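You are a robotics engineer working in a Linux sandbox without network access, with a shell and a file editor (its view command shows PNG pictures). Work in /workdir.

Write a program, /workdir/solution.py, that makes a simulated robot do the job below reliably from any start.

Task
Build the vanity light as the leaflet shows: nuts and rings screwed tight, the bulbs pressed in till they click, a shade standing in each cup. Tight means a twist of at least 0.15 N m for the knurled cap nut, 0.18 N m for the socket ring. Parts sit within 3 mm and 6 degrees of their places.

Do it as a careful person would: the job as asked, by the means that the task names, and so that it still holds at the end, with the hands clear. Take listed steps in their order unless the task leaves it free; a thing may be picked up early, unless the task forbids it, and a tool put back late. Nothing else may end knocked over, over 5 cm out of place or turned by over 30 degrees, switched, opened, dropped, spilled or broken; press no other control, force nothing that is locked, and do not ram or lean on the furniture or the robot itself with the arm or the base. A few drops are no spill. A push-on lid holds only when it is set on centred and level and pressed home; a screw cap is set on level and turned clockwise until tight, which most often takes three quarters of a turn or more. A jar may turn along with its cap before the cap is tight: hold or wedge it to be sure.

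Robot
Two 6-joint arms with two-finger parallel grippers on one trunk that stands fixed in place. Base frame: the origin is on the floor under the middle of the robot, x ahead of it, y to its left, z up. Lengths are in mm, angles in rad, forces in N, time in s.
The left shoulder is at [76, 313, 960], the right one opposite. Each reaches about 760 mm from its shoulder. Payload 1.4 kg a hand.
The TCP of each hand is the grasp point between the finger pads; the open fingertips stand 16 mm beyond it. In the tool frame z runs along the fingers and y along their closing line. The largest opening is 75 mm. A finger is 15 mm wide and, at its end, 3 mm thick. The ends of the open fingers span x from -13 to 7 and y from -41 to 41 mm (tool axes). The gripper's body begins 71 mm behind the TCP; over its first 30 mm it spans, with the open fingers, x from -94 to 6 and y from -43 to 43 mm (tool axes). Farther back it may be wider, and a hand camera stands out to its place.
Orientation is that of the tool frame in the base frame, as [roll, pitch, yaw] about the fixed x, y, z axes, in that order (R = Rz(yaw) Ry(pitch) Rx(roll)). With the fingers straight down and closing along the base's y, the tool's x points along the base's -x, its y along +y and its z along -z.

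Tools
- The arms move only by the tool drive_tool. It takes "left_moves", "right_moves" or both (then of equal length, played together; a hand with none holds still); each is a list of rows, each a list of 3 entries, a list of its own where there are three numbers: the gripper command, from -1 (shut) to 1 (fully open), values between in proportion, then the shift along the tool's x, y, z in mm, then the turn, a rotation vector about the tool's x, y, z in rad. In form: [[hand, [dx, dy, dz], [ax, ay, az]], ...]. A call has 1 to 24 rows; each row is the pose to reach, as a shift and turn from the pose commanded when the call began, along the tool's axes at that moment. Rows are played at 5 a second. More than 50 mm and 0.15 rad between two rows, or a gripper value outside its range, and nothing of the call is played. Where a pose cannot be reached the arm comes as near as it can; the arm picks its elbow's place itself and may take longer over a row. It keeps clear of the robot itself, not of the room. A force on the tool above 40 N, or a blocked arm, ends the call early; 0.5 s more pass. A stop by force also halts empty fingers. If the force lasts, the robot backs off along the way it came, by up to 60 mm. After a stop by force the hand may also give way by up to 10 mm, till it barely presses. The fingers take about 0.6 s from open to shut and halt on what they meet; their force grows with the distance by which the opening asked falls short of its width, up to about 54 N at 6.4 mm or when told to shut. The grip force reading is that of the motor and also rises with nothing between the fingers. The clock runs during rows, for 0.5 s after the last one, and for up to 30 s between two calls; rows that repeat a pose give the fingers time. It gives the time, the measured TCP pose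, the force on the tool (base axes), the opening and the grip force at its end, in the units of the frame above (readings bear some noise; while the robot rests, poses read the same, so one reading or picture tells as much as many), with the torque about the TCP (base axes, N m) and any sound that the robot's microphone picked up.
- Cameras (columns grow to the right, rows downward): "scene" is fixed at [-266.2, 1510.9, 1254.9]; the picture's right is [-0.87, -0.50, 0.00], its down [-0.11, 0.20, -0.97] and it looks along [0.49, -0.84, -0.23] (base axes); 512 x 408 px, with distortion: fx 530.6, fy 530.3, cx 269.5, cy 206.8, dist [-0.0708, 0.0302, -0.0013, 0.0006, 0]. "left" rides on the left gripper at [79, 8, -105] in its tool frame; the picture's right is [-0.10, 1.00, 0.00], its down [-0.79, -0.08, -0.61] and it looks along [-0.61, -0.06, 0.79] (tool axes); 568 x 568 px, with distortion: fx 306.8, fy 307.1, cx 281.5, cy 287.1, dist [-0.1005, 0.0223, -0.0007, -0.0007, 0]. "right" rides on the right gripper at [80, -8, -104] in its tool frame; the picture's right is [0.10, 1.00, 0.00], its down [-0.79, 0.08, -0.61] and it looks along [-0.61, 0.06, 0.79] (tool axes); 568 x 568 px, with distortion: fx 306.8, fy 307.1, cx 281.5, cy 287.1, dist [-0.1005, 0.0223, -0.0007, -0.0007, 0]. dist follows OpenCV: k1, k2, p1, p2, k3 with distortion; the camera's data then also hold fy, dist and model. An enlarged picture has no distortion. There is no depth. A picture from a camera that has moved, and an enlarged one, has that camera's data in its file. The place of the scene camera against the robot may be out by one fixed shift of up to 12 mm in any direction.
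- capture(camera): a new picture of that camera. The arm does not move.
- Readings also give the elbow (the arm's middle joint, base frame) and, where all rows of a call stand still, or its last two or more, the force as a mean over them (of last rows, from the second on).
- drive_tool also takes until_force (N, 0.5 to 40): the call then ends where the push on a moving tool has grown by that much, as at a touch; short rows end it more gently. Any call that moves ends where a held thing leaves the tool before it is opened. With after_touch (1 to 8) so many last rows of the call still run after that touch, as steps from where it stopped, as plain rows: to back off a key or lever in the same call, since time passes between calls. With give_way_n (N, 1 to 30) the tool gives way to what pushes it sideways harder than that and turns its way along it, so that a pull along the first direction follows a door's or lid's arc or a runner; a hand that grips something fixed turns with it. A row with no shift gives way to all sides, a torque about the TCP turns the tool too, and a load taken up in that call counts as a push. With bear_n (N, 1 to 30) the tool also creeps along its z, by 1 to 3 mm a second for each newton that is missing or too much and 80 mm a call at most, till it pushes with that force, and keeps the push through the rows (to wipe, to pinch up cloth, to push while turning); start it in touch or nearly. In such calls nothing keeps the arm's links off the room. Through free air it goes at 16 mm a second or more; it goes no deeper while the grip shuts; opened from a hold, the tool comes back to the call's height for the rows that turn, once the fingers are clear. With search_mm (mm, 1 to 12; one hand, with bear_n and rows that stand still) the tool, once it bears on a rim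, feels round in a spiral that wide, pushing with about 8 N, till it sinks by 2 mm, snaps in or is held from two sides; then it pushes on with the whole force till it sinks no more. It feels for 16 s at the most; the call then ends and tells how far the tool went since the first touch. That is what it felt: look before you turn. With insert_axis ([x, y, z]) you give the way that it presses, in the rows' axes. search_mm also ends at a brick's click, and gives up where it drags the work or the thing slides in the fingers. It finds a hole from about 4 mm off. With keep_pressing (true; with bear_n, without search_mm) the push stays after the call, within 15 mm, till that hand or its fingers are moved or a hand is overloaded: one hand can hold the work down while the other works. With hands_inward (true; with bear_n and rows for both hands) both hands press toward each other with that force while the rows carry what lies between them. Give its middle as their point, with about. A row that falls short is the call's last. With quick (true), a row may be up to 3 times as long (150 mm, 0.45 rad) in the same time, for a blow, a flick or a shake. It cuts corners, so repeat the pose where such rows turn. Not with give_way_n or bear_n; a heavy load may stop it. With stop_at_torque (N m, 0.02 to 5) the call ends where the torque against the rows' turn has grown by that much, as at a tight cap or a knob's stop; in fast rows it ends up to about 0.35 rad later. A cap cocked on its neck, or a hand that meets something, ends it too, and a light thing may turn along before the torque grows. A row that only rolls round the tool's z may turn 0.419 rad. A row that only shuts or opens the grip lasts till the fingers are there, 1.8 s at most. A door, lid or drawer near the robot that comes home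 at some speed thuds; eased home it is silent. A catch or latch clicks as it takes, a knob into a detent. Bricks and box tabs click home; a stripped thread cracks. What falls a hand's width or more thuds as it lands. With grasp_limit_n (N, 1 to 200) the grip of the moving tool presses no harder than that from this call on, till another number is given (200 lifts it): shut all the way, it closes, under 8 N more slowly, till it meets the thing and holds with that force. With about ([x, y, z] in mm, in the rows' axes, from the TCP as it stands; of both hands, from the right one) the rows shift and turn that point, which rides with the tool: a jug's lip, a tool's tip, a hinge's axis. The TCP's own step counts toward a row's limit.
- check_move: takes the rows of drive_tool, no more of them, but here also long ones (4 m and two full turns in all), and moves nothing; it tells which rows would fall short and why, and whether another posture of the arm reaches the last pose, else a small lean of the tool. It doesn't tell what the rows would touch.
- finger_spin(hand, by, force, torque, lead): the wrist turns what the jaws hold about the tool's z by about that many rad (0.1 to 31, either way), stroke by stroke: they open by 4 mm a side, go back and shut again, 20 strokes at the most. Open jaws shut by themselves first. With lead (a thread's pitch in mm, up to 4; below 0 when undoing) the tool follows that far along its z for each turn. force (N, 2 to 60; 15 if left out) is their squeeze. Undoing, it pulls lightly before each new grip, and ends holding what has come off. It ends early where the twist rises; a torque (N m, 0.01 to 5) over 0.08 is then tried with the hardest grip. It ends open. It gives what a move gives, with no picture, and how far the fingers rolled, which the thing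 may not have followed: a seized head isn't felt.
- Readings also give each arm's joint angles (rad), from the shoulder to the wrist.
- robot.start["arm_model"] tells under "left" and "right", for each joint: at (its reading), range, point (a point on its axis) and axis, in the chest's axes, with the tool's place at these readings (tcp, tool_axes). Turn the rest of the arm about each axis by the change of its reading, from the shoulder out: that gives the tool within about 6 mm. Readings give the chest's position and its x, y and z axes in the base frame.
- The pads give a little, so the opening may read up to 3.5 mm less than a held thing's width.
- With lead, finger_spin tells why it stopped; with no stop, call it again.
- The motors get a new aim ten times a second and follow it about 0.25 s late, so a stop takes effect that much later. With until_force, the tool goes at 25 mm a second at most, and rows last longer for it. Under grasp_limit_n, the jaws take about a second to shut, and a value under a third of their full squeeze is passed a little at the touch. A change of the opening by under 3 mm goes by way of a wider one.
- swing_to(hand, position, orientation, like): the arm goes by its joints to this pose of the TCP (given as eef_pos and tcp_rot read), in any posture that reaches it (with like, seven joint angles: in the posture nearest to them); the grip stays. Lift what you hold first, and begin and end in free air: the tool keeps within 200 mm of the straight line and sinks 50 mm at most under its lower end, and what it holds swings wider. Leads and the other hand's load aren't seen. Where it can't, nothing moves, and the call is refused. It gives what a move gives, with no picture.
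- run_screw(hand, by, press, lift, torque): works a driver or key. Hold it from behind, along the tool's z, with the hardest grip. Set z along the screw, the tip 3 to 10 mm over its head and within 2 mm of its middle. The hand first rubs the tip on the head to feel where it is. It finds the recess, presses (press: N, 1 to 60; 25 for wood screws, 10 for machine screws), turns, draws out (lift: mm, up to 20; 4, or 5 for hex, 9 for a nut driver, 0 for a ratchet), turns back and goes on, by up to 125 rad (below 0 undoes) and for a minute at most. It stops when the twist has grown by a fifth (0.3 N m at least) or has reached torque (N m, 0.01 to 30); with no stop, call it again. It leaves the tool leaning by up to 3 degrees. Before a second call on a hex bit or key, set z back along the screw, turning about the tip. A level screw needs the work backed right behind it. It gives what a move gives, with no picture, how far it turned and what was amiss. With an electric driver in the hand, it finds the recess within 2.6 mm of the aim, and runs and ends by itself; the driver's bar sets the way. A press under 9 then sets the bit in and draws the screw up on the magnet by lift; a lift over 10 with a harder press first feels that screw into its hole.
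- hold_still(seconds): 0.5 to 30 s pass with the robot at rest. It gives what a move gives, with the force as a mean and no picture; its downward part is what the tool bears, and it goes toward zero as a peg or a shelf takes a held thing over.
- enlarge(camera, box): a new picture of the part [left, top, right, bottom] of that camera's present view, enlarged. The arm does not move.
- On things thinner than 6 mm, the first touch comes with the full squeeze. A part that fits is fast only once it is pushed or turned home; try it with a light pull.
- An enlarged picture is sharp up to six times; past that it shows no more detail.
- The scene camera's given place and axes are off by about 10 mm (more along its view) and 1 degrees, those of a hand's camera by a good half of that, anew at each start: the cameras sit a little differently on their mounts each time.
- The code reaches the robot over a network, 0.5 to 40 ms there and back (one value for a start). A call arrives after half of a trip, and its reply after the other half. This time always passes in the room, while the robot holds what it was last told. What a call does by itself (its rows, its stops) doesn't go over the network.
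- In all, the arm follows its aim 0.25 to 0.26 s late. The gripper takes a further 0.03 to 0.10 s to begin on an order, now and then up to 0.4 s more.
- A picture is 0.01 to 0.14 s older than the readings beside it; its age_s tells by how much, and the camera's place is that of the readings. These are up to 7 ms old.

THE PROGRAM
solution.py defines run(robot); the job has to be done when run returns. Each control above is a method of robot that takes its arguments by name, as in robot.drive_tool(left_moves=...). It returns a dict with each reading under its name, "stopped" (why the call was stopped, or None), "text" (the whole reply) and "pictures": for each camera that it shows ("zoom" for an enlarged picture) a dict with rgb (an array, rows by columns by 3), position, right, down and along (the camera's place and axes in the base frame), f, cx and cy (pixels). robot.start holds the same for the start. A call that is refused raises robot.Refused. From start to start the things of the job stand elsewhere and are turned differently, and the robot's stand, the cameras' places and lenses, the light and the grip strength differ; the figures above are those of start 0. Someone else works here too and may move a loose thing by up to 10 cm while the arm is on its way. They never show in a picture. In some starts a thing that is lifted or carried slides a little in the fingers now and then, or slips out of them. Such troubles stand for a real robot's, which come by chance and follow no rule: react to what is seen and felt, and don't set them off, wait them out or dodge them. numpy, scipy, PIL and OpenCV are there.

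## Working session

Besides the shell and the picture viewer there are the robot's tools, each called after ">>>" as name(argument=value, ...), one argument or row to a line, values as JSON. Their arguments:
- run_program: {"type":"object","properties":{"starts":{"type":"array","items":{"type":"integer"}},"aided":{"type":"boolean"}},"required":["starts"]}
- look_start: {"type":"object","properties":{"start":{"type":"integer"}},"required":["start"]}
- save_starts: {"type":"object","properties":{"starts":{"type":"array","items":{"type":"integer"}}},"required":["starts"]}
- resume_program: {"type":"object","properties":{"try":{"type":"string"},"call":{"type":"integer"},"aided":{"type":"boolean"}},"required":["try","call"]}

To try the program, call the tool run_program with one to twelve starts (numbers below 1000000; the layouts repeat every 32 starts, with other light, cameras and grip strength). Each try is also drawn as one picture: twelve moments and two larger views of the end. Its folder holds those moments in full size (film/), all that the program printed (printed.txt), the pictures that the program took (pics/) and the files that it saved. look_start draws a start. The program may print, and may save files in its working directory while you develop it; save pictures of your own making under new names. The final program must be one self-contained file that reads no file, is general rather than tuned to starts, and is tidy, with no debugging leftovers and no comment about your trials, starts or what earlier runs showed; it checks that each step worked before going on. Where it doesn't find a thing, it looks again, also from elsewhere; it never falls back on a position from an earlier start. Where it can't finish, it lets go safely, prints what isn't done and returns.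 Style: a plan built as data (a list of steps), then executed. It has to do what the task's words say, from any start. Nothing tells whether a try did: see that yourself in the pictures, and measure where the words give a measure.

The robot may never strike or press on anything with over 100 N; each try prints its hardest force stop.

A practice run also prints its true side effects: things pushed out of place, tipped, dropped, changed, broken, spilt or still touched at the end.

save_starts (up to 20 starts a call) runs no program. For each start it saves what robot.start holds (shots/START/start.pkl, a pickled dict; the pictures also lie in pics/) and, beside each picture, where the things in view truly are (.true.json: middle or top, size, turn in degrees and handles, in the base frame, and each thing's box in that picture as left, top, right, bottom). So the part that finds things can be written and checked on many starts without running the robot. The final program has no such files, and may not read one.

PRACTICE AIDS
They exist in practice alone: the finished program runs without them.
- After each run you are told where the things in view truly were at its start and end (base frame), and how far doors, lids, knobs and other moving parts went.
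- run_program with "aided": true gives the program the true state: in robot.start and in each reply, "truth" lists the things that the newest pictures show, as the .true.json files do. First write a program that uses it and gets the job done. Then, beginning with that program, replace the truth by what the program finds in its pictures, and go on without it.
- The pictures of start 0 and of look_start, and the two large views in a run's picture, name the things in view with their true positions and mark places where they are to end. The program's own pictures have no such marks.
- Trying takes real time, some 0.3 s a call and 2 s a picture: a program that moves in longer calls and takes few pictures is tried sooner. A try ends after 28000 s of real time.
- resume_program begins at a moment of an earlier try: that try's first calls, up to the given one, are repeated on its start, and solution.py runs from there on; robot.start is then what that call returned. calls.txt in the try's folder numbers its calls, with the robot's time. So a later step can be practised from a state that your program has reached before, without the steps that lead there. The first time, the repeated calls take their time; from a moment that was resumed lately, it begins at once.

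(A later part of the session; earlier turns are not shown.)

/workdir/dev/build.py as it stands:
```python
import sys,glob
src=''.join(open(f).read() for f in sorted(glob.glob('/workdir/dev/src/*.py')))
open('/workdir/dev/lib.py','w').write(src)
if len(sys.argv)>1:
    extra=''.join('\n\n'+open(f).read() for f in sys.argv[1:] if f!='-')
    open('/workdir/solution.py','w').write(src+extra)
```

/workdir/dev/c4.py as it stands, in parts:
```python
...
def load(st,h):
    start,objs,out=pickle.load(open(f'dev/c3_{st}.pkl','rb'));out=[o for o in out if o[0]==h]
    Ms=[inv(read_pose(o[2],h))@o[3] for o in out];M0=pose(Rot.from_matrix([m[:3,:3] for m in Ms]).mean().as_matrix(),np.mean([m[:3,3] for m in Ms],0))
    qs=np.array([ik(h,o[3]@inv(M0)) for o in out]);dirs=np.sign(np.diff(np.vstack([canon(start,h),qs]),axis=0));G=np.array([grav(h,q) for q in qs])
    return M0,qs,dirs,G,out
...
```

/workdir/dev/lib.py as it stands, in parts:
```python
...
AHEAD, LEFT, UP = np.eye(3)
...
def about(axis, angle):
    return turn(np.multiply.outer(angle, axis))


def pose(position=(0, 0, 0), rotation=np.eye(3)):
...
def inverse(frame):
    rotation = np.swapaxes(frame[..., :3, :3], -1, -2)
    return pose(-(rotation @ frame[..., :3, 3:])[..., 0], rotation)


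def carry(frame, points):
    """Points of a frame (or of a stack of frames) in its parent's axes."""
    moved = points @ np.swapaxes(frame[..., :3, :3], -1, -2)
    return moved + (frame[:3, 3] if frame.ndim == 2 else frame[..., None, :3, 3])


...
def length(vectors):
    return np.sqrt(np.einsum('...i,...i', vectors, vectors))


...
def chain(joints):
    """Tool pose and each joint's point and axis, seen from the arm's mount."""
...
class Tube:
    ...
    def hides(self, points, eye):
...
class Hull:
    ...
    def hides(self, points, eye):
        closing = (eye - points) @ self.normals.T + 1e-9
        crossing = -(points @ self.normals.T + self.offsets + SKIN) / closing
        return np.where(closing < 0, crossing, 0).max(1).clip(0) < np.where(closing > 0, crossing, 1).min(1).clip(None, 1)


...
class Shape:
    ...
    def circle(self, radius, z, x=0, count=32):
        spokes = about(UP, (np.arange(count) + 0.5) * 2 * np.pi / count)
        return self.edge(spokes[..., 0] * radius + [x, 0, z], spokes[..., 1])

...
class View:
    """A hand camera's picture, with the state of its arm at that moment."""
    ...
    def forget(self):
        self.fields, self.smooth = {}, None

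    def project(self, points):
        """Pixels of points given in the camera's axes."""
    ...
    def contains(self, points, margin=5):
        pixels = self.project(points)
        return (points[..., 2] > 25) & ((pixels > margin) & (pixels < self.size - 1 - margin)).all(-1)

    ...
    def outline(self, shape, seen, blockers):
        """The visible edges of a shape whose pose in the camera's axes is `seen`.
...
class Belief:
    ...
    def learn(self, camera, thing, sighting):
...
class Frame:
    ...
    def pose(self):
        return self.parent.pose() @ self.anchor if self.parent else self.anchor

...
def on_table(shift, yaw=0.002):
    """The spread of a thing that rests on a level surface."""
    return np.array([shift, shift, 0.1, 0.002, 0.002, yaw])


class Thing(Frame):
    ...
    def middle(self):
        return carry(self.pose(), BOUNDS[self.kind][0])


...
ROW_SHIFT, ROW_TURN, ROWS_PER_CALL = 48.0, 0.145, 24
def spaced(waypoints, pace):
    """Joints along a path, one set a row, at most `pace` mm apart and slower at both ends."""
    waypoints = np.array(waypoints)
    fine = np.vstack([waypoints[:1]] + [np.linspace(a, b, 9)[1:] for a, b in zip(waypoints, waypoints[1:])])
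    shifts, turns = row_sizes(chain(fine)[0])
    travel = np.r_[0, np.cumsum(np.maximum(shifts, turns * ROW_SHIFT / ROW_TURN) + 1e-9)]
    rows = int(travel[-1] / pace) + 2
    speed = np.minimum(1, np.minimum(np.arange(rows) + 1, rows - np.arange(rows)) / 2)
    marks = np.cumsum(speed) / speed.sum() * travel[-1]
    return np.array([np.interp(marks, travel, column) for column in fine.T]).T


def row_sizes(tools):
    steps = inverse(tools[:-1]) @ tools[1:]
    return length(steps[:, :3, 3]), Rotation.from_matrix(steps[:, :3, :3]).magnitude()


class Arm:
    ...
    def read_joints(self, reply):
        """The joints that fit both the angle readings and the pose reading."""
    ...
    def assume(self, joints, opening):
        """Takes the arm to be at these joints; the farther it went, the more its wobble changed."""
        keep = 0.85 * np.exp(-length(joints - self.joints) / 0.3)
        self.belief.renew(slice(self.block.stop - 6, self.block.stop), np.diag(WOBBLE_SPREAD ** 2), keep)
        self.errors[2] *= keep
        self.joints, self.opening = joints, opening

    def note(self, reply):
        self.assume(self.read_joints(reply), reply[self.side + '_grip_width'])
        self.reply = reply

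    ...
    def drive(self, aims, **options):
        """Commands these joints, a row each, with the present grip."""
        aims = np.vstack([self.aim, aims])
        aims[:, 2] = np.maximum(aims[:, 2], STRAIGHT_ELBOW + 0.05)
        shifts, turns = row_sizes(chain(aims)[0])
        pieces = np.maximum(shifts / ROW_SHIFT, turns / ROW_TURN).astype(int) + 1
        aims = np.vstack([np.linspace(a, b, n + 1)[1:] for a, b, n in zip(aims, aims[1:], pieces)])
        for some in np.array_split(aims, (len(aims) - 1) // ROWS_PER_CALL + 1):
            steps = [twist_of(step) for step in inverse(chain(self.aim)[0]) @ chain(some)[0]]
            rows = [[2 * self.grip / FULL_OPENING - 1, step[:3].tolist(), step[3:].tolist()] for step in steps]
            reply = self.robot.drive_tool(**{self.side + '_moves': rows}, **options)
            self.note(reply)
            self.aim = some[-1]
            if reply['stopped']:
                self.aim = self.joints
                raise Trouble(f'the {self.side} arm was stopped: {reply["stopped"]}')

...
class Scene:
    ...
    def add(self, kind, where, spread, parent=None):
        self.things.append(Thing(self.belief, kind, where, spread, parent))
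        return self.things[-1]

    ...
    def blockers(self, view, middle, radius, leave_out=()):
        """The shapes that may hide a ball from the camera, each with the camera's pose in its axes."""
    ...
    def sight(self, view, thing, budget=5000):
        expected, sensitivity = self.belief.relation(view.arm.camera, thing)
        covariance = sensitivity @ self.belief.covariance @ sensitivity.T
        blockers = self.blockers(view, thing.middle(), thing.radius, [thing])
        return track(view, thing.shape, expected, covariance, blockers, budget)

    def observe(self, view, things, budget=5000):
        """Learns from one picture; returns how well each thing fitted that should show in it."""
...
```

>>> run_program(
  starts=[0,1,8,14,15,7],
  aided=true,
)

```text
start 0: the program ran to its end; ended at 56 s after 40 calls; force stops 0; side effects: none; picture: runs/009_start0/film.png
truly, at the start (base frame, mm): cover bar middle [380.0, 45.0, 744.0], turned -90.0 degrees; stem sleeve middle [364.0, 270.0, 750.0], turned -100.0 degrees; shade cup middle [435.0, 274.0, 748.0], turned -89.0 degrees; opal shade middle [520.0, -196.0, 782.0], turned -145.0 degrees; stem sleeve middle [461.0, 131.0, 750.0], turned -12.0 degrees; shade cup middle [561.0, 300.0, 748.0], turned 107.0 degrees; opal shade middle [383.0, -212.0, 782.0], turned 157.0 degrees; stem sleeve middle [522.0, 231.0, 750.0], turned 3.0 degrees; shade cup middle [727.0, 310.0, 748.0], turned -179.0 degrees; opal shade middle [490.0, -286.0, 782.0], turned 73.0 degrees; knurled cap nut middle [447.0, 49.0, 749.0], turned -113.0 degrees; knurled cap nut middle [394.0, -282.0, 749.0], turned -144.0 degrees; socket ring middle [608.0, -263.0, 753.0], turned 114.0 degrees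; capsule bulb middle [548.0, -29.0, 766.0], turned -46.0 degrees; socket ring middle [487.0, -93.0, 753.0], turned -99.0 degrees; capsule bulb middle [474.0, -24.0, 766.0], turned 168.0 degrees
truly, at the end (base frame, mm): cover bar middle [380.0, 45.0, 744.0], turned -90.0 degrees; stem sleeve middle [364.0, 270.0, 750.0], turned -100.0 degrees; shade cup middle [435.0, 274.0, 748.0], turned -89.0 degrees; opal shade middle [520.0, -196.0, 782.0], turned -145.0 degrees; stem sleeve middle [461.0, 131.0, 750.0], turned -12.0 degrees; shade cup middle [561.0, 300.0, 748.0], turned 107.0 degrees; opal shade middle [383.0, -212.0, 782.0], turned 157.0 degrees; stem sleeve middle [522.0, 231.0, 750.0], turned 3.0 degrees; shade cup middle [727.0, 310.0, 748.0], turned -179.0 degrees; opal shade middle [490.0, -286.0, 782.0], turned 73.0 degrees; knurled cap nut middle [447.0, 49.0, 749.0], turned -113.0 degrees; knurled cap nut middle [394.0, -282.0, 749.0], turned -144.0 degrees; socket ring middle [608.0, -263.0, 753.0], turned 114.0 degrees; capsule bulb middle [548.0, -29.0, 766.0], turned -46.0 degrees; socket ring middle [487.0, -93.0, 753.0], turned -99.0 degrees; capsule bulb middle [474.0, -24.0, 766.0], turned 168.0 degrees

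start 1: the program crashed; ended at 0 s after 1 calls; force stops 0; side effects: none; picture: runs/009_start1/film.png
truly, at the start (base frame, mm): cover bar middle [272.0, 16.0, 744.0], turned -90.0 degrees; stem sleeve middle [303.0, 248.0, 750.0], turned -79.0 degrees; shade cup middle [349.0, 80.0, 748.0], turned 5.0 degrees; opal shade middle [266.0, -196.0, 782.0], turned -173.0 degrees; stem sleeve middle [354.0, 321.0, 750.0], turned 68.0 degrees; shade cup middle [432.0, 359.0, 748.0], turned 128.0 degrees; opal shade middle [471.0, -213.0, 782.0], turned -65.0 degrees; stem sleeve middle [512.0, 359.0, 750.0], turned 170.0 degrees; shade cup middle [621.0, 361.0, 748.0], turned 26.0 degrees; opal shade middle [708.0, -204.0, 782.0], turned -106.0 degrees; knurled cap nut middle [362.0, 203.0, 749.0], turned 1.0 degrees; knurled cap nut middle [346.0, -48.0, 749.0], turned -6.0 degrees; socket ring middle [433.0, 41.0, 753.0], turned -122.0 degrees; capsule bulb middle [237.0, 226.0, 766.0], turned 110.0 degrees; socket ring middle [411.0, -35.0, 753.0], turned 119.0 degrees; capsule bulb middle [247.0, 287.0, 766.0], turned -65.0 degrees
truly, at the end (base frame, mm): cover bar middle [272.0, 16.0, 744.0], turned -90.0 degrees; stem sleeve middle [303.0, 248.0, 750.0], turned -79.0 degrees; shade cup middle [349.0, 80.0, 748.0], turned 5.0 degrees; opal shade middle [266.0, -196.0, 782.0], turned -173.0 degrees; stem sleeve middle [354.0, 321.0, 750.0], turned 68.0 degrees; shade cup middle [432.0, 359.0, 748.0], turned 128.0 degrees; opal shade middle [471.0, -213.0, 782.0], turned -65.0 degrees; stem sleeve middle [512.0, 359.0, 750.0], turned 170.0 degrees; shade cup middle [621.0, 361.0, 748.0], turned 26.0 degrees; opal shade middle [708.0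, -204.0, 782.0], turned -106.0 degrees; knurled cap nut middle [362.0, 203.0, 749.0], turned 1.0 degrees; knurled cap nut middle [346.0, -48.0, 749.0], turned -6.0 degrees; socket ring middle [433.0, 41.0, 753.0], turned -122.0 degrees; capsule bulb middle [237.0, 226.0, 766.0], turned 110.0 degrees; socket ring middle [411.0, -35.0, 753.0], turned 119.0 degrees; capsule bulb middle [247.0, 287.0, 766.0], turned -65.0 degrees
Traceback (most recent call last):
  File "solution.py", line 856, in run
    if i==0: arm.swing(q)
             ~~~~~~~~~^^^
  File "solution.py", line 730, in swing
    self.robot.swing_to(hand=self.side, position=tool[:3, 3].tolist(),
    ~~~~~~~~~~~~~~~~~~~^^^^^^^^^^^^^^^^^^^^^^^^^^^^^^^^^^^^^^^^^^^^^^^
Refused: it found no way there; nothing moved

start 8: the program ran to its end; ended at 56 s after 40 calls; force stops 0; side effects: none; picture: runs/009_start8/film.png
truly, at the start (base frame, mm): cover bar middle [319.0, -30.0, 744.0], turned -86.0 degrees; stem sleeve middle [511.0, 263.0, 750.0], turned 60.0 degrees; shade cup middle [330.0, 230.0, 748.0], turned 49.0 degrees; opal shade middle [455.0, -335.0, 782.0], turned -35.0 degrees; stem sleeve middle [405.0, 131.0, 750.0], turned -62.0 degrees; shade cup middle [425.0, 254.0, 748.0], turned -152.0 degrees; opal shade middle [308.0, -327.0, 782.0], turned 154.0 degrees; stem sleeve middle [409.0, 69.0, 750.0], turned -72.0 degrees; shade cup middle [636.0, 227.0, 748.0], turned -55.0 degrees; opal shade middle [587.0, -340.0, 782.0], turned -130.0 degrees; knurled cap nut middle [462.0, 185.0, 749.0], turned -70.0 degrees; knurled cap nut middle [386.0, -256.0, 749.0], turned -162.0 degrees; socket ring middle [381.0, -318.0, 753.0], turned -40.0 degrees; capsule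 bulb middle [475.0, 72.0, 748.0], turned 157.0 degrees; socket ring middle [304.0, -256.0, 753.0], turned 33.0 degrees; capsule bulb middle [449.0, -141.0, 766.0], turned -162.0 degrees
truly, at the end (base frame, mm): cover bar middle [319.0, -30.0, 744.0], turned -86.0 degrees; stem sleeve middle [511.0, 263.0, 750.0], turned 60.0 degrees; shade cup middle [330.0, 230.0, 748.0], turned 49.0 degrees; opal shade middle [455.0, -335.0, 782.0], turned -35.0 degrees; stem sleeve middle [405.0, 131.0, 750.0], turned -62.0 degrees; shade cup middle [425.0, 254.0, 748.0], turned -152.0 degrees; opal shade middle [308.0, -327.0, 782.0], turned 154.0 degrees; stem sleeve middle [409.0, 69.0, 750.0], turned -72.0 degrees; shade cup middle [636.0, 227.0, 748.0], turned -55.0 degrees; opal shade middle [587.0, -340.0, 782.0], turned -130.0 degrees; knurled cap nut middle [462.0, 185.0, 749.0], turned -70.0 degrees; knurled cap nut middle [386.0, -256.0, 749.0], turned -162.0 degrees; socket ring middle [381.0, -318.0, 753.0], turned -40.0 degrees; capsule bulb middle [475.0, 72.0, 748.0], turned 157.0 degrees; socket ring middle [304.0, -256.0, 753.0], turned 33.0 degrees; capsule bulb middle [449.0, -141.0, 766.0], turned -162.0 degrees

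start 14: the program ran to its end; ended at 51 s after 40 calls; force stops 0; side effects: none; picture: runs/009_start14/film.png
truly, at the start (base frame, mm): cover bar middle [424.0, -3.0, 744.0], turned -90.0 degrees; stem sleeve middle [566.0, 180.0, 750.0], turned 12.0 degrees; shade cup middle [414.0, 260.0, 748.0], turned 41.0 degrees; opal shade middle [544.0, -197.0, 782.0], turned -22.0 degrees; stem sleeve middle [492.0, -124.0, 750.0], turned -36.0 degrees; shade cup middle [633.0, 252.0, 748.0], turned 169.0 degrees; opal shade middle [770.0, -302.0, 782.0], turned 87.0 degrees; stem sleeve middle [496.0, 73.0, 750.0], turned -99.0 degrees; shade cup middle [741.0, 241.0, 748.0], turned 120.0 degrees; opal shade middle [635.0, -258.0, 782.0], turned -13.0 degrees; knurled cap nut middle [490.0, 293.0, 749.0], turned -106.0 degrees; knurled cap nut middle [480.0, -260.0, 749.0], turned -109.0 degrees; socket ring middle [571.0, -333.0, 753.0], turned 11.0 degrees; capsule bulb middle [497.0, -49.0, 766.0], turned 142.0 degrees; socket ring middle [537.0, -279.0, 753.0], turned -13.0 degrees; capsule bulb middle [444.0, -329.0, 766.0], turned 115.0 degrees
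truly, at the end (base frame, mm): cover bar middle [424.0, -3.0, 744.0], turned -90.0 degrees; stem sleeve middle [566.0, 180.0, 750.0], turned 12.0 degrees; shade cup middle [414.0, 260.0, 748.0], turned 41.0 degrees; opal shade middle [544.0, -197.0, 782.0], turned -22.0 degrees; stem sleeve middle [492.0, -124.0, 750.0], turned -36.0 degrees; shade cup middle [633.0, 252.0, 748.0], turned 169.0 degrees; opal shade middle [770.0, -302.0, 782.0], turned 87.0 degrees; stem sleeve middle [496.0, 73.0, 750.0], turned -99.0 degrees; shade cup middle [741.0, 241.0, 748.0], turned 120.0 degrees; opal shade middle [635.0, -258.0, 782.0], turned -13.0 degrees; knurled cap nut middle [490.0, 293.0, 749.0], turned -106.0 degrees; knurled cap nut middle [480.0, -260.0, 749.0], turned -109.0 degrees; socket ring middle [571.0, -333.0, 753.0], turned 11.0 degrees; capsule bulb middle [497.0, -49.0, 766.0], turned 142.0 degrees; socket ring middle [537.0, -279.0, 753.0], turned -13.0 degrees; capsule bulb middle [444.0, -329.0, 766.0], turned 115.0 degrees

start 15: the program ran to its end; ended at 56 s after 40 calls; force stops 0; side effects: none; picture: runs/009_start15/film.png
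truly, at the start (base frame, mm): cover bar middle [323.0, 12.0, 744.0], turned -88.0 degrees; stem sleeve middle [421.0, 192.0, 750.0], turned 56.0 degrees; shade cup middle [322.0, 254.0, 748.0], turned 137.0 degrees; opal shade middle [485.0, -241.0, 782.0], turned 134.0 degrees; stem sleeve middle [395.0, 119.0, 750.0], turned 47.0 degrees; shade cup middle [424.0, 292.0, 748.0], turned -137.0 degrees; opal shade middle [599.0, -268.0, 782.0], turned -93.0 degrees; stem sleeve middle [498.0, 224.0, 750.0], turned 78.0 degrees; shade cup middle [621.0, 295.0, 748.0], turned -74.0 degrees; opal shade middle [569.0, -194.0, 782.0], turned -95.0 degrees; knurled cap nut middle [686.0, 300.0, 749.0], turned 71.0 degrees; knurled cap nut middle [539.0, -318.0, 749.0], turned 133.0 degrees; socket ring middle [417.0, -140.0, 753.0], turned 107.0 degrees; capsule bulb middle [490.0, -46.0, 754.0], turned 93.0 degrees; socket ring middle [304.0, -237.0, 753.0], turned 37.0 degrees; capsule bulb middle [457.0, 143.0, 766.0], turned 133.0 degrees
truly, at the end (base frame, mm): cover bar middle [323.0, 12.0, 744.0], turned -88.0 degrees; stem sleeve middle [421.0, 192.0, 750.0], turned 56.0 degrees; shade cup middle [322.0, 254.0, 748.0], turned 137.0 degrees; opal shade middle [485.0, -241.0, 782.0], turned 134.0 degrees; stem sleeve middle [395.0, 119.0, 750.0], turned 47.0 degrees; shade cup middle [424.0, 292.0, 748.0], turned -137.0 degrees; stem sleeve middle [498.0, 224.0, 750.0], turned 78.0 degrees; shade cup middle [621.0, 295.0, 748.0], turned -74.0 degrees; opal shade middle [569.0, -194.0, 782.0], turned -95.0 degrees; knurled cap nut middle [686.0, 300.0, 749.0], turned 71.0 degrees; knurled cap nut middle [539.0, -318.0, 749.0], turned 133.0 degrees; socket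 ring middle [417.0, -140.0, 753.0], turned 107.0 degrees; capsule bulb middle [490.0, -46.0, 754.0], turned 93.0 degrees; socket ring middle [304.0, -237.0, 753.0], turned 37.0 degrees; capsule bulb middle [457.0, 143.0, 766.0], turned 133.0 degrees; socket ring middle [412.0, -284.0, 753.0], turned 152.0 degrees

start 7: the program crashed; ended at 13 s after 18 calls; force stops 0; side effects: none; picture: runs/009_start7/film.png
truly, at the start (base frame, mm): cover bar middle [362.0, -94.0, 744.0], turned -91.0 degrees; stem sleeve middle [488.0, 120.0, 750.0], turned 16.0 degrees; shade cup middle [483.0, 199.0, 748.0], turned -75.0 degrees; opal shade middle [437.0, -401.0, 782.0], turned -23.0 degrees; stem sleeve middle [538.0, -11.0, 750.0], turned 102.0 degrees; shade cup middle [585.0, 182.0, 748.0], turned 116.0 degrees; opal shade middle [539.0, -348.0, 782.0], turned -103.0 degrees; stem sleeve middle [429.0, -103.0, 750.0], turned -87.0 degrees; shade cup middle [752.0, 201.0, 748.0], turned 22.0 degrees; opal shade middle [452.0, -250.0, 782.0], turned -102.0 degrees; knurled cap nut middle [437.0, 64.0, 749.0], turned -51.0 degrees; knurled cap nut middle [428.0, -312.0, 749.0], turned -113.0 degrees; socket ring middle [433.0, -41.0, 753.0], turned -102.0 degrees; capsule bulb middle [549.0, -166.0, 766.0], turned -112.0 degrees; socket ring middle [352.0, -341.0, 753.0], turned -35.0 degrees; capsule bulb middle [530.0, -102.0, 766.0], turned -112.0 degrees
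truly, at the end (base frame, mm): cover bar middle [362.0, -94.0, 744.0], turned -91.0 degrees; stem sleeve middle [488.0, 120.0, 750.0], turned 16.0 degrees; shade cup middle [483.0, 199.0, 748.0], turned -75.0 degrees; opal shade middle [437.0, -401.0, 782.0], turned -23.0 degrees; stem sleeve middle [538.0, -11.0, 750.0], turned 102.0 degrees; shade cup middle [585.0, 182.0, 748.0], turned 116.0 degrees; opal shade middle [539.0, -348.0, 782.0], turned -103.0 degrees; stem sleeve middle [429.0, -103.0, 750.0], turned -87.0 degrees; shade cup middle [752.0, 201.0, 748.0], turned 22.0 degrees; opal shade middle [452.0, -250.0, 782.0], turned -102.0 degrees; knurled cap nut middle [437.0, 64.0, 749.0], turned -51.0 degrees; knurled cap nut middle [428.0, -312.0, 749.0], turned -113.0 degrees; socket ring middle [433.0, -41.0, 753.0], turned -102.0 degrees; capsule bulb middle [549.0, -166.0, 766.0], turned -112.0 degrees; socket ring middle [352.0, -341.0, 753.0], turned -35.0 degrees; capsule bulb middle [530.0, -102.0, 766.0], turned -112.0 degrees
Traceback (most recent call last):
  File "solution.py", line 857, in run
    else: arm.go([q])
          ~~~~~~^^^^^
  File "solution.py", line 767, in go
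    self.follow(spaced([self.joints] + list(waypoints), pace), free)
    ~~~~~~~~~~~^^^^^^^^^^^^^^^^^^^^^^^^^^^^^^^^^^^^^^^^^^^^^^^^^^^^^
  File "solution.py", line 761, in follow
    self.drive(aims + aims[-1:])
    ~~~~~~~~~~^^^^^^^^^^^^^^^^^^
  File "solution.py", line 745, in drive
    reply = self.robot.drive_tool(**{self.side + '_moves': rows}, **options)
Refused: row 6 steps farther than a row can; nothing moved
```

```bash
cd /workdir; python3 - <<'E'
p='dev/src/e_arm.py';s=open(p).read()
s=s.replace("""        shifts, turns = row_sizes(chain(aims)[0])
        pieces = np.maximum(shifts / ROW_SHIFT, turns / ROW_TURN).astype(int) + 1
        aims = np.vstack([np.linspace(a, b, n + 1)[1:] for a, b, n in zip(aims, aims[1:], pieces)])
        for some in np.array_split(aims, (len(aims) - 1) // ROWS_PER_CALL + 1):
""","""        while (long := np.flatnonzero(row_sizes(aims) > ROW_SHIFT)).size:
            aims = np.insert(aims, long + 1, (aims[long] + aims[long + 1]) / 2, 0)
        for some in np.array_split(aims[1:], (len(aims) - 2) // ROWS_PER_CALL + 1):
""")
s=s.replace("""    shifts, turns = row_sizes(chain(fine)[0])
    travel = np.r_[0, np.cumsum(np.maximum(shifts, turns * ROW_SHIFT / ROW_TURN) + 1e-9)]
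""","""    travel = np.r_[0, np.cumsum(row_sizes(fine) + 1e-9)]
""")
s=s.replace("""def row_sizes(tools):
    steps = inverse(tools[:-1]) @ tools[1:]
    return length(steps[:, :3, 3]), Rotation.from_matrix(steps[:, :3, :3]).magnitude()
""","""def row_sizes(path):
    \"\"\"The tool's steps along a path of joints; a turn counts like the shift that takes as long.\"\"\"
    tools = chain(path)[0]
    steps = inverse(tools[:-1]) @ tools[1:]
    turns = Rotation.from_matrix(steps[:, :3, :3]).magnitude()
    return np.maximum(length(steps[:, :3, 3]), turns * ROW_SHIFT / ROW_TURN)
""")
open(p,'w').write(s)
E
python3 dev/build.py
cat > dev/u.py <<'E'
import os;os.environ['OMP_NUM_THREADS']='1';os.environ['OPENBLAS_NUM_THREADS']='1'
import pickle,sys,time,glob
from lib import *
np.set_printoptions(precision=2,suppress=True,linewidth=190)
NAMES={'cover bar':'bar','stem sleeve':'sleeve','shade cup':'cup','opal shade':'shade','knurled cap nut':'nut','socket ring':'ring','capsule bulb':'bulb'}
class FakeRobot:
    def __init__(s,start): s.start=start
def load_survey(st):
    start,log=pickle.load(open(sorted(glob.glob(f'/workdir/runs/*_start{st}/log.pkl'))[-1],'rb'));s=Scene(FakeRobot(start));views=[];truth=[]
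    for side,i,reply,pic,tr,q,aim in log:
        arm=s.arms[side=='right'];arm.note(reply);views.append(View(pic,arm))
        for t in (tr or [])+start['truth']:
            if not any(t['name']==u['name'] and np.hypot(*np.subtract(t['centre'],u['centre'])[:2])<5 for u in truth): truth.append(t)
    for a in s.arms: a.assume(a.read_joints(start),75)
    return s,views,truth,log
def overlay(s,view,things=None,k=1):
    im=cv2.resize(view.rgb,None,fx=k,fy=k,interpolation=cv2.INTER_CUBIC)
    for t in things or s.things:
        o=view.outline(t.shape,inverse(view.arm.camera.pose())@t.pose(),s.blockers(view,t.middle(),t.radius,[t]))
        for p in o.pixels: cv2.circle(im,tuple(np.int32(((p+.5)*k-.5)*16)),14,(0,255,0) if t.kind!='base' else (0,120,255),-1,cv2.LINE_AA,4)
    return im
def sheet(ims,cols,name='m'):
    ims=list(ims);H=max(i.shape[0] for i in ims);W=max(i.shape[1] for i in ims);M=np.zeros((-(-len(ims)//cols)*H,cols*W,3),np.uint8)
    for k,im in enumerate(ims): r,c=divmod(k,cols);M[r*H:r*H+im.shape[0],c*W:c*W+im.shape[1]]=im
    cv2.imwrite(f'/workdir/view/{name}.png',M[...,::-1])
E
cat > dev/s1.py <<'E'
from u import *
for st in map(int,sys.argv[1:]):
    s,views,truth,log=load_survey(st);ims=[];t0=time.time()
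    s.base=s.add('base',pose([560,-40,740],about(UP,-np.pi/2)),on_table(55,.03));out=[]
    for v in views:
        home=v.arm.joints;v.arm.assume(v.joints,v.opening);g=s.sight(v,s.base,40000)
        out.append('-' if g is None else '%.2f/%d'%(g.quality,g.count))
        if g and g.quality>.4: s.belief.learn(v.arm.camera,s.base,g)
        ims.append(overlay(s,v)[:380]);v.forget();v.arm.assume(home,75)
    print(st,' '.join(out),s.base.pose()[:3,3],time.time()-t0,len(truth))
    print(np.array([(View(l[3],s.arms[0]),s.arms[l[0]=='right'].read_joints(l[2])-l[5])[1] for l in log]).std(0)*1000)
    sheet(ims[:9],3)
E
python3 dev/s1.py 0 8 15 14
```

```text
0 0.68/503 0.76/535 0.71/505 0.70/480 0.70/430 0.73/377 0.77/217 0.62/522 0.63/325 0.67/522 0.73/489 0.71/501 0.74/436 0.70/452 0.73/438 0.74/239 0.65/519 0.73/342 [587.68  16.81 740.  ] 1.4420161247253418 16
[3.02 8.35 9.11 7.43 3.73 6.17]
8 0.75/507 0.73/512 0.72/505 0.76/471 0.77/406 0.74/402 0.76/348 0.71/519 0.75/325 0.76/513 0.75/534 0.79/485 0.76/478 0.78/405 0.76/404 0.79/309 0.71/523 0.79/341 [530.06 -32.13 740.  ] 1.16512131690979 16
[2.84 6.69 9.03 5.96 4.64 4.49]
15 0.73/504 0.73/510 0.78/502 0.71/460 0.76/411 0.76/365 0.75/245 0.64/519 0.74/343 0.63/520 0.73/540 0.77/503 0.73/491 0.75/422 0.74/384 0.68/248 0.61/518 0.72/335 [532.13  15.08 740.  ] 1.623936414718628 16
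[ 2.66  8.39 10.48  7.83  5.41  5.17]
14 0.74/516 0.77/514 0.75/503 0.76/513 0.77/413 0.76/357 0.75/227 0.66/508 0.75/379 0.68/509 0.77/497 0.74/502 0.75/438 0.74/440 0.71/483 0.74/332 0.64/479 0.70/423 [640.1  -32.92 739.99] 1.6709527969360352 16
[ 4.54  6.35 13.78 10.68  4.88  4.58]
```

View /workdir/view/m.png

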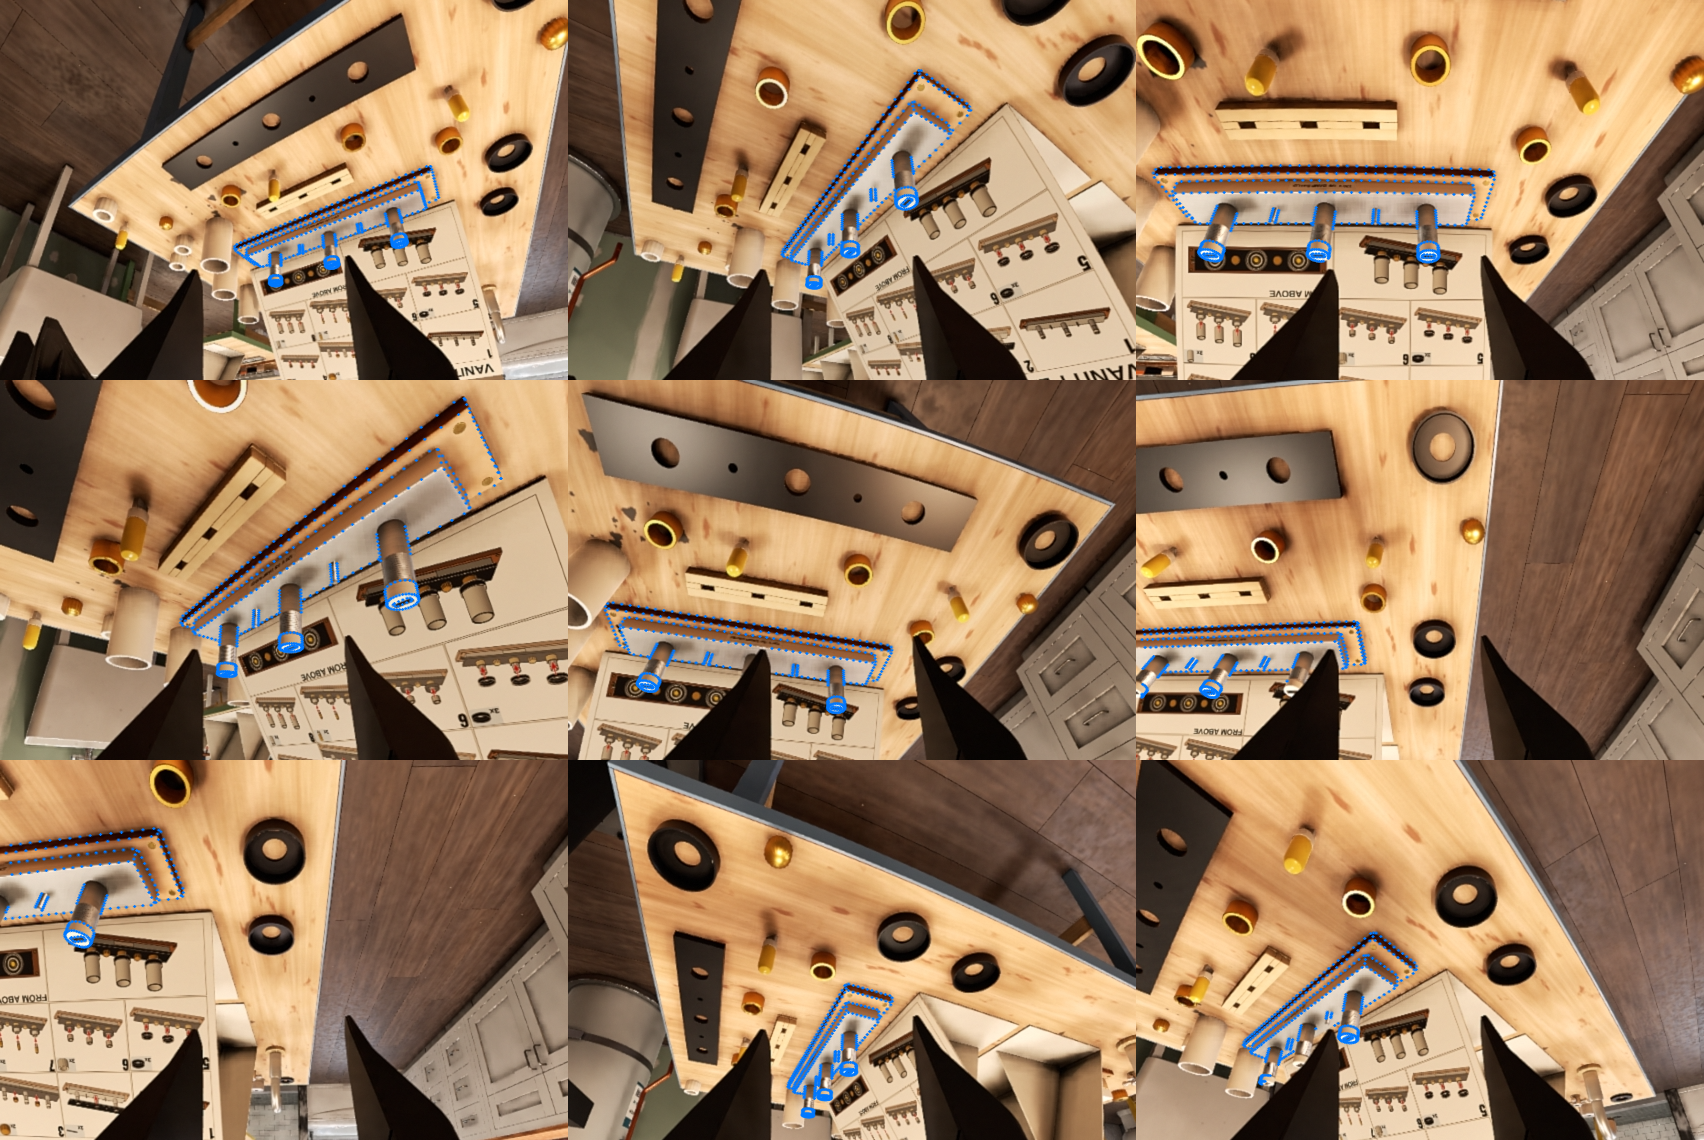

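```bash
cd /workdir; cat >> dev/u.py <<'E'
def calibrated(st):
    s,views,truth,log=load_survey(st)
    s.base=s.add('base',pose([560,-40,740],about(UP,-np.pi/2)),on_table(55,.03))
    for v in views:
        with posed(v): s.observe(v,[s.base],40000)
    return s,views,truth
import contextlib
@contextlib.contextmanager
def posed(v):
    home=v.arm.joints,v.arm.opening;v.arm.assume(v.joints,v.opening);yield;v.arm.assume(*home)
def true_shift(s):
    b=s.base.pose();t=np.array([round((b[0,3]-40)/50)*50+40.4,round((b[1,3]-20)/50)*50+19.8,740]);return b@inverse(pose(t,about(UP,-np.pi/2)))
E
cat > dev/s2.py <<'E'
from u import *
C={}
for st in (0,8,14,15):
    s,views,truth=calibrated(st);W=true_shift(s)
    for t in truth:
        if t['tilt']<10: s.add(NAMES[t['name']],W@pose([*t['centre'][:2],740],about(UP,np.radians(t['yaw']))),on_table(1,.02))
    Q={}
    for v in views:
        with posed(v):
            for t,q in s.observe(v,s.things).items(): Q.setdefault(t.kind,[]).append(q)
            cam=inverse(v.arm.camera.pose());g=np.mgrid[-270:60:15,-330:330:15].reshape(2,-1).T;X=np.c_[g,0*g[:,0]]+s.base.pose()[:3,3]
            def cols(X,leave=()):
                ok=v.contains(carry(cam,X))
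                for sh,fc in s.blockers(v,X.mean(0),400,leave): ok&=~sh.hides(carry(fc@cam,X),fc[:3,3])
                u=v.project(carry(cam,X[ok])).round().astype(int);return np.log(v.rgb[u[:,1],u[:,0]]+10.)
            w=cols(X);m=np.median(w,0);C.setdefault('wood',[]).append(w-m)
            for t in s.things[1:]:
                r,z={'sleeve':(13,10),'ring':(13.5,13),'shade':(22.5,42),'cup':(20,3),'nut':(6,9),'bulb':(3,35),'bar':(20,8)}[t.kind]
                C.setdefault(t.kind,[]).append(cols(carry(t.pose(),about(UP,np.arange(12)*.523)[...,0]*r+[0,0,z]),[t])-m)
    print(st,{k:np.percentile(q,[10,50]).round(2).tolist() for k,q in Q.items()})
im=np.full((700,1400,3),255,np.uint8);col={'wood':(160,160,160),'sleeve':(255,0,0),'nut':(255,0,255),'ring':(0,0,255),'shade':(0,200,255),'cup':(0,0,0),'bulb':(0,180,0),'bar':(120,60,0)}
for k in col:
    c=np.vstack(C[k]);f=np.c_[c[:,0],c[:,1]-c[:,0],c[:,2]-c[:,0]];print(k,np.percentile(f,[10,50,90],axis=0).T.tolist().__repr__()[:0],np.percentile(f,[10,50,90],axis=0).T.ravel())
    for a in f[::max(1,len(f)//1500)]:
        cv2.circle(im,(int(550+a[0]*230),int(300-a[2]*230)),1,col[k],-1);cv2.circle(im,(int(1100+a[1]*500),int(300-a[2]*230)),1,col[k],-1)
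sheet([im],1)
E
python3 dev/s2.py
```

```text
0 {'base': [0.67, 0.72], 'bar': [0.66, 0.77], 'shade': [0.58, 0.75], 'sleeve': [0.67, 0.78], 'cup': [0.57, 0.67], 'nut': [0.69, 0.81], 'ring': [0.54, 0.76], 'bulb': [0.4, 0.51]}
8 {'base': [0.72, 0.76], 'bar': [0.61, 0.75], 'sleeve': [0.68, 0.74], 'shade': [0.45, 0.72], 'cup': [0.4, 0.62], 'nut': [0.58, 0.84], 'ring': [0.48, 0.71], 'bulb': [0.54, 0.59]}
14 {'base': [0.7, 0.75], 'bar': [0.8, 0.84], 'sleeve': [0.68, 0.76], 'shade': [0.49, 0.73], 'cup': [0.59, 0.68], 'nut': [0.61, 0.79], 'ring': [0.51, 0.71], 'bulb': [0.45, 0.57]}
15 {'base': [0.67, 0.74], 'bar': [0.66, 0.75], 'sleeve': [0.68, 0.74], 'shade': [0.63, 0.77], 'cup': [0.59, 0.7], 'nut': [0.1, 0.62], 'ring': [0.64, 0.78], 'bulb': [0.58, 0.64]}
wood  [-0.21  0.    0.07 -0.12  0.    0.07 -0.2   0.    0.15]
sleeve  [-1.09 -0.35 -0.06 -0.68 -0.47 -0.02 -1.72 -1.4  -0.37]
nut  [-0.44 -0.19  0.07 -0.43 -0.19  0.11 -1.62 -0.93  0.1 ]
ring  [-0.44 -0.13  0.08 -0.1   0.02  0.17 -0.12  0.12  0.46]
shade  [-0.42 -0.1   0.03 -0.07  0.04  0.11 -0.05  0.13  0.33]
cup  [-2.03 -1.68 -0.9  -0.38 -0.06  0.05 -0.44  0.06  0.27]
bulb  [-0.43 -0.18 -0.01 -0.3  -0.19 -0.06 -1.49 -1.24 -1.03]
bar  [-1.56 -1.19 -0.33 -0.06  0.    0.09  0.05  0.16  0.31]
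```

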